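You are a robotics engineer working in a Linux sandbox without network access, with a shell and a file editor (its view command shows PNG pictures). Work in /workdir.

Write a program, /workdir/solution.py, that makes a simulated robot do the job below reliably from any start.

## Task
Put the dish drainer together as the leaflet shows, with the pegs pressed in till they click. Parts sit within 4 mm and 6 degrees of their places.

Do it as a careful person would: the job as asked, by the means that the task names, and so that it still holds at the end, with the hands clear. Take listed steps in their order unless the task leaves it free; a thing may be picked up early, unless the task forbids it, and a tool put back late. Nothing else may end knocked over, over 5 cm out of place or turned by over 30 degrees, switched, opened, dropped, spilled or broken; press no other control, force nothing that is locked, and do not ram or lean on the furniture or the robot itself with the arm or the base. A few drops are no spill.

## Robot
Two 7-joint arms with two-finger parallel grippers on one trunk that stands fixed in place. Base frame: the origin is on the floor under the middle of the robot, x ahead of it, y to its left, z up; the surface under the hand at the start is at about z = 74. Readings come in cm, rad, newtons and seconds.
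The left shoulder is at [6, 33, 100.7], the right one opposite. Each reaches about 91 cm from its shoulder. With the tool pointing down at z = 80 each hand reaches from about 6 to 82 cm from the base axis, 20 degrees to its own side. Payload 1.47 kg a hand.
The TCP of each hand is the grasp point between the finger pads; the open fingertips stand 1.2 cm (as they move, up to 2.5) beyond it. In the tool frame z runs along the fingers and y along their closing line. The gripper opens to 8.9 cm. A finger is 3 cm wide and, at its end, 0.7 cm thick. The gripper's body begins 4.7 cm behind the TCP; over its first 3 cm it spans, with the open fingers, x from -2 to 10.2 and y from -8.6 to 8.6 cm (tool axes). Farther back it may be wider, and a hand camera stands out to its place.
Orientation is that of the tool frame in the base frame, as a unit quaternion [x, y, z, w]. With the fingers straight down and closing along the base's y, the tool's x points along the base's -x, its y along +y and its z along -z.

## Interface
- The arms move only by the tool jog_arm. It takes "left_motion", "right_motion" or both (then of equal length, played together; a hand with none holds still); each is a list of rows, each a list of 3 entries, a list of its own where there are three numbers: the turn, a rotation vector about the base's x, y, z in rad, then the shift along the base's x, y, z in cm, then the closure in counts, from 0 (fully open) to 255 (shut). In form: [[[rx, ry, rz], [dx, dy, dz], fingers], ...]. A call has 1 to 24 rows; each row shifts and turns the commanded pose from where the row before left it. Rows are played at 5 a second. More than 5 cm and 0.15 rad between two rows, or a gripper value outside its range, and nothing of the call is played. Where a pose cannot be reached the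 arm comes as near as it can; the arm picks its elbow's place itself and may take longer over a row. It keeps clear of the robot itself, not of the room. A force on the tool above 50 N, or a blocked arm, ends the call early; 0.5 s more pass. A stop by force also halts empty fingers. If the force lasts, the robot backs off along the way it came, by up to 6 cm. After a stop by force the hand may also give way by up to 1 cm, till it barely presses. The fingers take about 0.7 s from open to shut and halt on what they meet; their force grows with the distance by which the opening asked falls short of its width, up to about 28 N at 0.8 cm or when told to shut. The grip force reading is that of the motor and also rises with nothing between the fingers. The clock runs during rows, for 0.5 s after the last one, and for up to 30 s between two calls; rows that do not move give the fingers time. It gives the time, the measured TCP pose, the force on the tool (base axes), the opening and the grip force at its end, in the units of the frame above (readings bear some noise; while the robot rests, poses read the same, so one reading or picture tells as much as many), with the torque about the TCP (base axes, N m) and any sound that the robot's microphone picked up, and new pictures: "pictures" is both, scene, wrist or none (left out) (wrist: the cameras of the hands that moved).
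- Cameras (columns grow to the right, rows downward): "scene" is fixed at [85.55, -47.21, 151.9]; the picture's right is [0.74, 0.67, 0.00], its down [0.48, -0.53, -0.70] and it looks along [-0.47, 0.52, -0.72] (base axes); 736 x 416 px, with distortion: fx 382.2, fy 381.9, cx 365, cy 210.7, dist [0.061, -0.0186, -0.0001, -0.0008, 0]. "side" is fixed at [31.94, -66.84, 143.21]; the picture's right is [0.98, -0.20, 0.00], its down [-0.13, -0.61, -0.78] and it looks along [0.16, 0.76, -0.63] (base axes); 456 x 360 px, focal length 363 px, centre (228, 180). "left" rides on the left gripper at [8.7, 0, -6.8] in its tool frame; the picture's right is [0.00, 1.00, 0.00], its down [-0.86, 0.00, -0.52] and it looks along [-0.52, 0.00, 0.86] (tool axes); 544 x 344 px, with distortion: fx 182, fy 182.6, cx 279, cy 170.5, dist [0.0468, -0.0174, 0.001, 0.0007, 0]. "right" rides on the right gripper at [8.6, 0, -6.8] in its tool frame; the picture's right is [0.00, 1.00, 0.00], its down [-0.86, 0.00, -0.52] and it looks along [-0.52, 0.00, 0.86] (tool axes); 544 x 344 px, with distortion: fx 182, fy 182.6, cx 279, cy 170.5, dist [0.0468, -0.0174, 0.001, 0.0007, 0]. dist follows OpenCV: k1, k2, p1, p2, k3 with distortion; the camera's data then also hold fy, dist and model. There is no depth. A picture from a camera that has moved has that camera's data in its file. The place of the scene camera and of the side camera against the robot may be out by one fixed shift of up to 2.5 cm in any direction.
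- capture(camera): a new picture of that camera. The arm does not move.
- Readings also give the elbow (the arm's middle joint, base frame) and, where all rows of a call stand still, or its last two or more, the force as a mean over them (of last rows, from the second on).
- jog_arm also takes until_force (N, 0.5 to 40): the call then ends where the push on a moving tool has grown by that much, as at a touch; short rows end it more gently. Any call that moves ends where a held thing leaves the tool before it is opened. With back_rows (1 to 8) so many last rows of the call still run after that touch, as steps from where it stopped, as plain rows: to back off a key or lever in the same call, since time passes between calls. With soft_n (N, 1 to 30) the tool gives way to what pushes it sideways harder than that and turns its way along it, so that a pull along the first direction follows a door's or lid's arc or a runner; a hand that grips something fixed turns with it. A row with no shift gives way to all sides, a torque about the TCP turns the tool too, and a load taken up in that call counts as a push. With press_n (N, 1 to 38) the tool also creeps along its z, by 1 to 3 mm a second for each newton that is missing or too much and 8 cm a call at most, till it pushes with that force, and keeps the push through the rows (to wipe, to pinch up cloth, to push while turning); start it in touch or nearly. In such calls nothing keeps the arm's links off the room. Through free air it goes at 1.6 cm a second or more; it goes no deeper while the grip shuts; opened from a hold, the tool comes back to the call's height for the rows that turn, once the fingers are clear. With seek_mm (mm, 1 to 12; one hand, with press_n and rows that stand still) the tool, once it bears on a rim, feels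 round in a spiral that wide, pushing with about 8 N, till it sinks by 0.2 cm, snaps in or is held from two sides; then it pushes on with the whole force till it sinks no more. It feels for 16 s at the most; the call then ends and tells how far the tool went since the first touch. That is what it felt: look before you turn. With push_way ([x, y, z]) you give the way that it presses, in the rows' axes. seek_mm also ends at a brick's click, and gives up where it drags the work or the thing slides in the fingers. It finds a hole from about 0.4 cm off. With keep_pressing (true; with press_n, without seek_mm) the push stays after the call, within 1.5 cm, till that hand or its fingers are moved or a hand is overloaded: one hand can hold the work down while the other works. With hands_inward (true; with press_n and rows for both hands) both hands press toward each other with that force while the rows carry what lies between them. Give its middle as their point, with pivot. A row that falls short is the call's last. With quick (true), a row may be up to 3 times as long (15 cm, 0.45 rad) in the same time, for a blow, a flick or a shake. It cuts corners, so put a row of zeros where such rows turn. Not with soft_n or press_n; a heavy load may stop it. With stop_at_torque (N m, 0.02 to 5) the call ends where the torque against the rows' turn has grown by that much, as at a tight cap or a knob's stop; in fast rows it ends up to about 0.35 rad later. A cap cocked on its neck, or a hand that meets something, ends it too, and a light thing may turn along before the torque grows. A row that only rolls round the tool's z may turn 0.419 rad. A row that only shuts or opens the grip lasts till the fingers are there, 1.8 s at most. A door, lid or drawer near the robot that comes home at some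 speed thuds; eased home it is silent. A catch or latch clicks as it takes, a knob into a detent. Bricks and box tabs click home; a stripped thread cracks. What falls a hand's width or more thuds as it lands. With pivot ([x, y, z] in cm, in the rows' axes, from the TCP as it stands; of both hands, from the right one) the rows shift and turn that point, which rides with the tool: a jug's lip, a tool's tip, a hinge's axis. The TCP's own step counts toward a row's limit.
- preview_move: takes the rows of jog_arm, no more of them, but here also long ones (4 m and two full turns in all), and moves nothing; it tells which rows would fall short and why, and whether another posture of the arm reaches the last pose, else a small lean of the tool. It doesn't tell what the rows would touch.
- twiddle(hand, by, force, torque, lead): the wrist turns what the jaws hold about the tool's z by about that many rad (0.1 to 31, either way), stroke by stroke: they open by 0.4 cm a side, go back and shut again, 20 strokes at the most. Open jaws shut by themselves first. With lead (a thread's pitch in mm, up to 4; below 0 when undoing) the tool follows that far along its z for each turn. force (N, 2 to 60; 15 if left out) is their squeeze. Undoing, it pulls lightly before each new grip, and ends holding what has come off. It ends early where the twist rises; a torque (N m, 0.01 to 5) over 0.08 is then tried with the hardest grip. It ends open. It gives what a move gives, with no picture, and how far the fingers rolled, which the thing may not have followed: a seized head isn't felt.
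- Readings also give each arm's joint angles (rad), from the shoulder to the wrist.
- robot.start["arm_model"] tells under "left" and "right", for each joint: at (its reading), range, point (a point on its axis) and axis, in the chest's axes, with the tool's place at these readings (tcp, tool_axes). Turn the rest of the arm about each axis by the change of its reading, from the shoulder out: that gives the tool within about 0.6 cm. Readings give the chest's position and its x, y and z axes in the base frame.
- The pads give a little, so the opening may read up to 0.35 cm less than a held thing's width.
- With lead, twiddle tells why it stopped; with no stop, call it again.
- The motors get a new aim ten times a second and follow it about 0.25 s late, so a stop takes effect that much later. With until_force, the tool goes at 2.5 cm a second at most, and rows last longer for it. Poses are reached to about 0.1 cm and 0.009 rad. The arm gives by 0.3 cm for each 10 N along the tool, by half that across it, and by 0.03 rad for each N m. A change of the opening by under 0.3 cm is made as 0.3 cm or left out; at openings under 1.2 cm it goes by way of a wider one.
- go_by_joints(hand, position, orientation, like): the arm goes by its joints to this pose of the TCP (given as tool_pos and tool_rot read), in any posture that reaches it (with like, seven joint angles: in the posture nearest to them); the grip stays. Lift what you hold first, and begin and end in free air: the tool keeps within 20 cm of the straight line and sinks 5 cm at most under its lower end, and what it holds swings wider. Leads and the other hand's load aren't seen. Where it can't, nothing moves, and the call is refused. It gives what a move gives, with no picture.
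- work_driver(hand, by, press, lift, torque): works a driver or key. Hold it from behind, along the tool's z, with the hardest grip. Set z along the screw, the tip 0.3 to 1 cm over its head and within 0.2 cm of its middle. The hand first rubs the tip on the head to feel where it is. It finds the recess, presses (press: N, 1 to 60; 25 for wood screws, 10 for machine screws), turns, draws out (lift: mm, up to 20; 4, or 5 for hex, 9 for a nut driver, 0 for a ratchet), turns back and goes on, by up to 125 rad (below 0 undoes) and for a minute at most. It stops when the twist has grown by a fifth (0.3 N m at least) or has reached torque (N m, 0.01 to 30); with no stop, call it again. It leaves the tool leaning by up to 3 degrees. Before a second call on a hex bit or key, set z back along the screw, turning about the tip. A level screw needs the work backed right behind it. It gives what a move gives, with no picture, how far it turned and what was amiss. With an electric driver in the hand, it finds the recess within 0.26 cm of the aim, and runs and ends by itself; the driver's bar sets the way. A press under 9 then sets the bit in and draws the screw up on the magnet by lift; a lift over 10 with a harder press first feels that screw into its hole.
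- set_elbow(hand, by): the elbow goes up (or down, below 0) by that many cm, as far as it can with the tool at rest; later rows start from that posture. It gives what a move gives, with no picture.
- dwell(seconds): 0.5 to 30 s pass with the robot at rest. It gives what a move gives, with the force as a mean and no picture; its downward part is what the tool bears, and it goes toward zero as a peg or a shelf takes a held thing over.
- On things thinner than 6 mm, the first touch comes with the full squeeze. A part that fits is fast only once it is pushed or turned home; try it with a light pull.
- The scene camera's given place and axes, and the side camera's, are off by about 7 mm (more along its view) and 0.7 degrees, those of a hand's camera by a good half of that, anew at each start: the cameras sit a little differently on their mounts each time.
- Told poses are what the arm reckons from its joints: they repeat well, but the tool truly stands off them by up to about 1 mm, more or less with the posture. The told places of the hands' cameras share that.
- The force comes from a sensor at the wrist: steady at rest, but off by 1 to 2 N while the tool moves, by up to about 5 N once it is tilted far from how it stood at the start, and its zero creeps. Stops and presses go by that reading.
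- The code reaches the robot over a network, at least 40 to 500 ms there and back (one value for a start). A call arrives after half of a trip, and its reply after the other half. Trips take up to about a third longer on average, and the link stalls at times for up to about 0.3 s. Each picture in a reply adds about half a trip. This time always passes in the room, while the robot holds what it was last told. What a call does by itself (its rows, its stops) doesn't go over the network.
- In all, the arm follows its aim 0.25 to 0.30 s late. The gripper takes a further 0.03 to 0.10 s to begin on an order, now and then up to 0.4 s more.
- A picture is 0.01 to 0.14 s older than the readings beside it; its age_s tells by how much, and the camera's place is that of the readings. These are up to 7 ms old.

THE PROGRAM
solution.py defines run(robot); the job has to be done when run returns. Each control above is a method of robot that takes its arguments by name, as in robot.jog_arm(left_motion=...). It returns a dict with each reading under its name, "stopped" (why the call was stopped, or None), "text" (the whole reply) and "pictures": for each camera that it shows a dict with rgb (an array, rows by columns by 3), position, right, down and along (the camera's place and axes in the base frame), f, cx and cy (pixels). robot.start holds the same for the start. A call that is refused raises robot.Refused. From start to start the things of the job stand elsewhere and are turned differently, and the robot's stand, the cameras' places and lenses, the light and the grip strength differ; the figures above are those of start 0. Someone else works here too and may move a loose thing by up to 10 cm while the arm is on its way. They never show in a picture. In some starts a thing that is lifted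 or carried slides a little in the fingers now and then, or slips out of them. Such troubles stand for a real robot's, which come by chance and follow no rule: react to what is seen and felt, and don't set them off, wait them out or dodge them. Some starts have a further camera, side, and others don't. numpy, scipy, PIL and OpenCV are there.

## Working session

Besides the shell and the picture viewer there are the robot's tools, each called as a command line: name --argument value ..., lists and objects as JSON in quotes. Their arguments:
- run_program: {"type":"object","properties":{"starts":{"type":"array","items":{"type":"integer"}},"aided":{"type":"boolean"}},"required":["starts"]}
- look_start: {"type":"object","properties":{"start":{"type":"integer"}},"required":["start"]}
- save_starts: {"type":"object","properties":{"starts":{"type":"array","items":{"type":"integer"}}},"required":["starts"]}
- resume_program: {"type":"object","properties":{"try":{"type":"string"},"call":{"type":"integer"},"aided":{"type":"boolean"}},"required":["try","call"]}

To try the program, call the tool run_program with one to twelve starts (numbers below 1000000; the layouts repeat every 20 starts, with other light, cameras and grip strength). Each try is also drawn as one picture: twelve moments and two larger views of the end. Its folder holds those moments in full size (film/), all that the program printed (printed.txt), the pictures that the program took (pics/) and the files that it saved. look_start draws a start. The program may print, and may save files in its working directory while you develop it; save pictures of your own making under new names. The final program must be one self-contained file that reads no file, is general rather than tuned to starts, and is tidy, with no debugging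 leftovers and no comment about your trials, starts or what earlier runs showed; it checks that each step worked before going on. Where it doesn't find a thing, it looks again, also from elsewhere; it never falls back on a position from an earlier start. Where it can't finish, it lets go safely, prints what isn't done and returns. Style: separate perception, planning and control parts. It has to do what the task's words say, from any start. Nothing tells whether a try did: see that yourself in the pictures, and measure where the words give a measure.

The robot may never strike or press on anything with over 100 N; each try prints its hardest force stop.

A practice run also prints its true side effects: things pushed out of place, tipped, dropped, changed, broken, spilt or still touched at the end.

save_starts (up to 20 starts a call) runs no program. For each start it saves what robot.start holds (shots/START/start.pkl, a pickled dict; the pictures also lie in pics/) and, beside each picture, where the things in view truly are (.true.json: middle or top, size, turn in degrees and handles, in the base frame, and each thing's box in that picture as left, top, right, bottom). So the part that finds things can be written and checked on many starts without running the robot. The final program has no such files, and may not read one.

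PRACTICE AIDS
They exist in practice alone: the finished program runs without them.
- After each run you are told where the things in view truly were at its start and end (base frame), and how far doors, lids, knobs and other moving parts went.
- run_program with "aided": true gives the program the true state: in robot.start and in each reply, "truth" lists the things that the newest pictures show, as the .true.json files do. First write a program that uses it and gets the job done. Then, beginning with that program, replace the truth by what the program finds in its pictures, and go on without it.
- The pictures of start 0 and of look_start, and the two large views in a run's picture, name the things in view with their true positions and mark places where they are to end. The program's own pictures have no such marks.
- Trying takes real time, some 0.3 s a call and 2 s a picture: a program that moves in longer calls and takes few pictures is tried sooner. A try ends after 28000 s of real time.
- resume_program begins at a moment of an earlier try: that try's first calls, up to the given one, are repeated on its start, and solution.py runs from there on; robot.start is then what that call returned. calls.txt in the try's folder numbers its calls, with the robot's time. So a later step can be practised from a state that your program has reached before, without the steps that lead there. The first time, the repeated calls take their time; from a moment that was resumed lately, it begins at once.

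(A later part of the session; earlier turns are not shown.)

View /workdir/runs/047_start221/film.png

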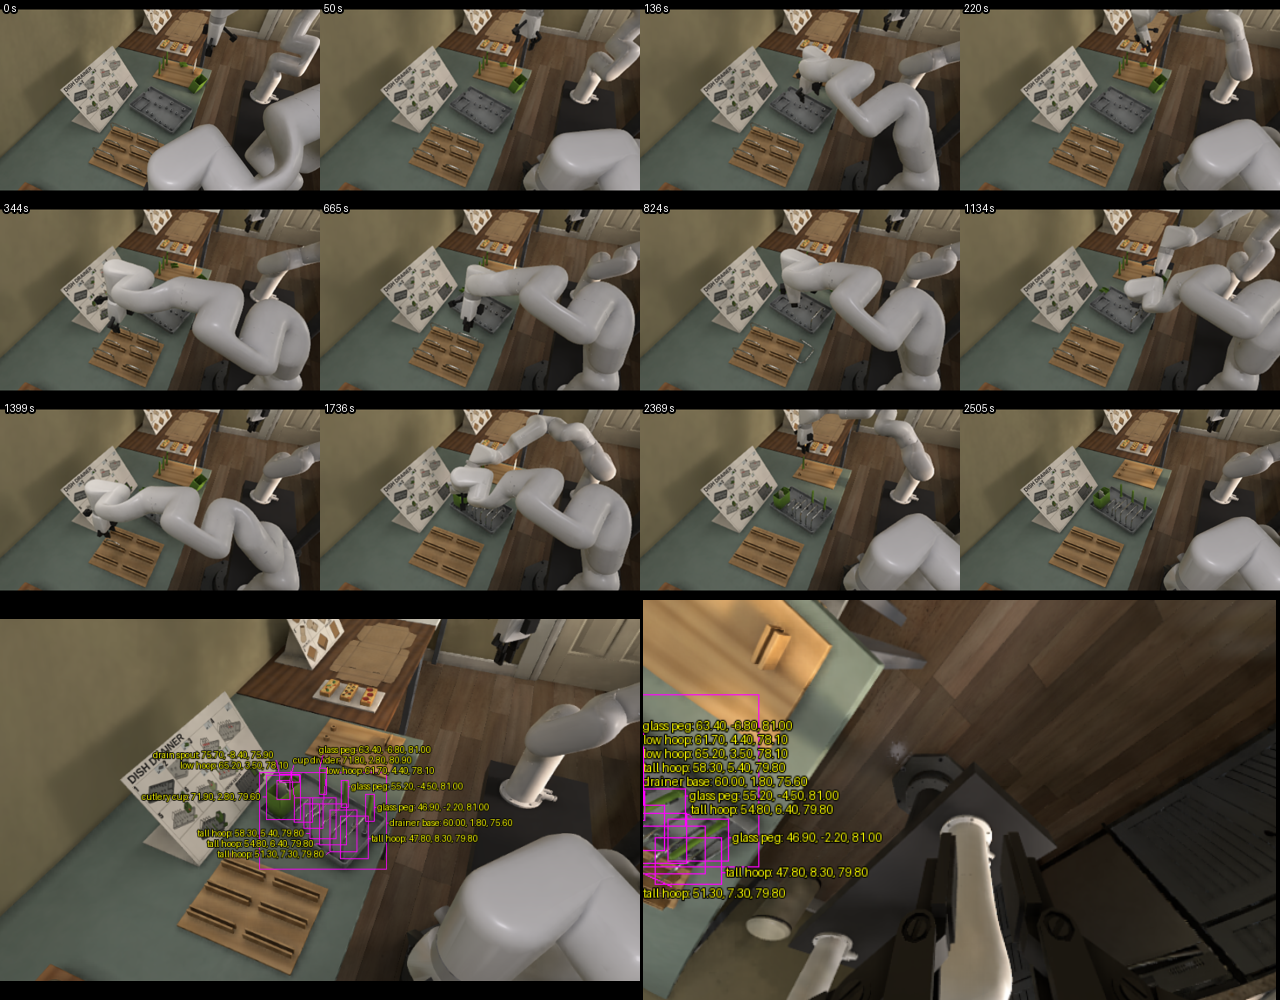

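View /workdir/runs/047_start224/film.png

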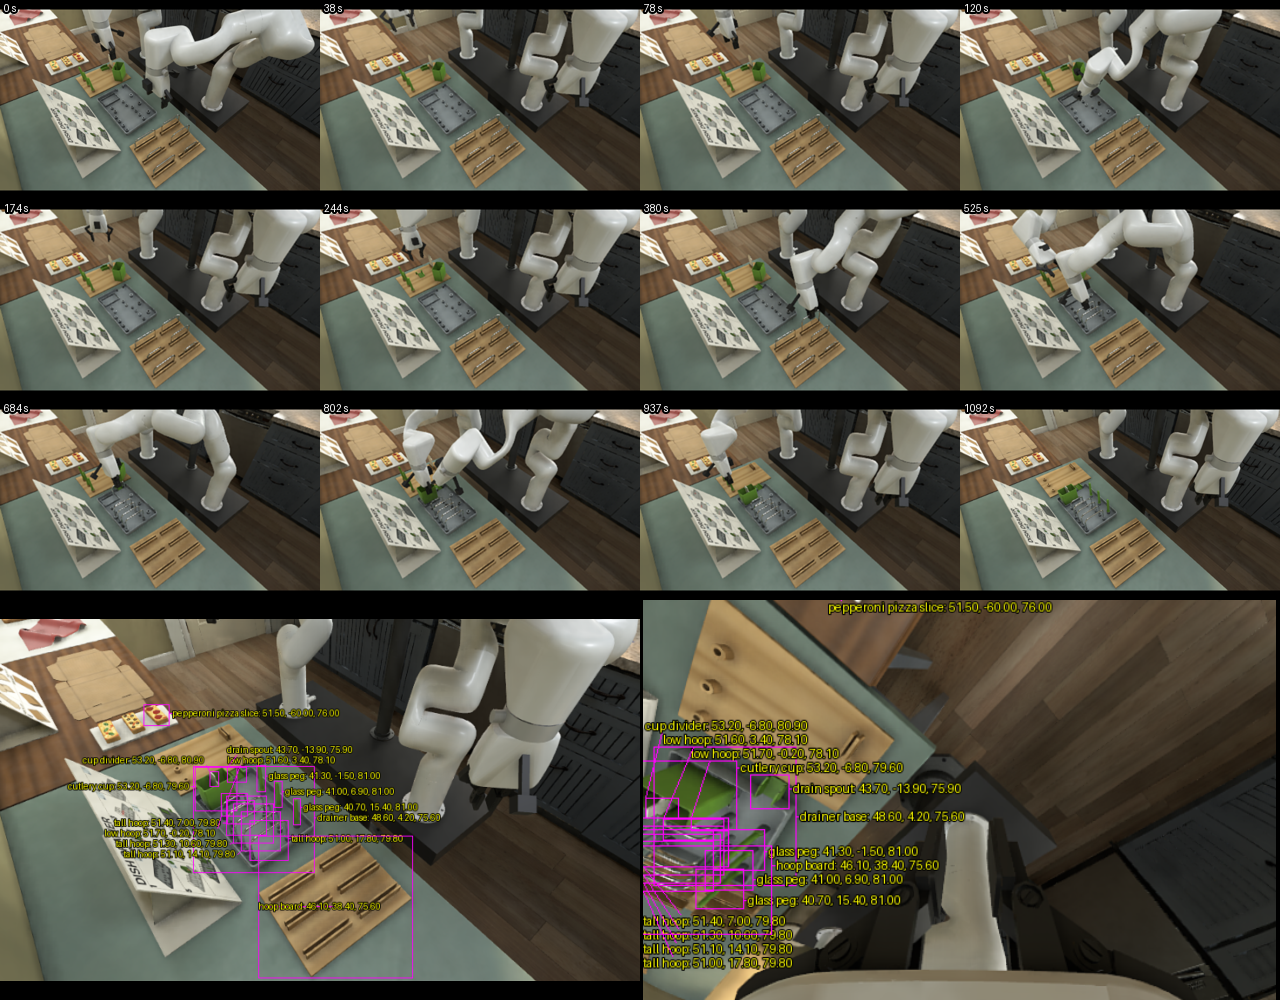

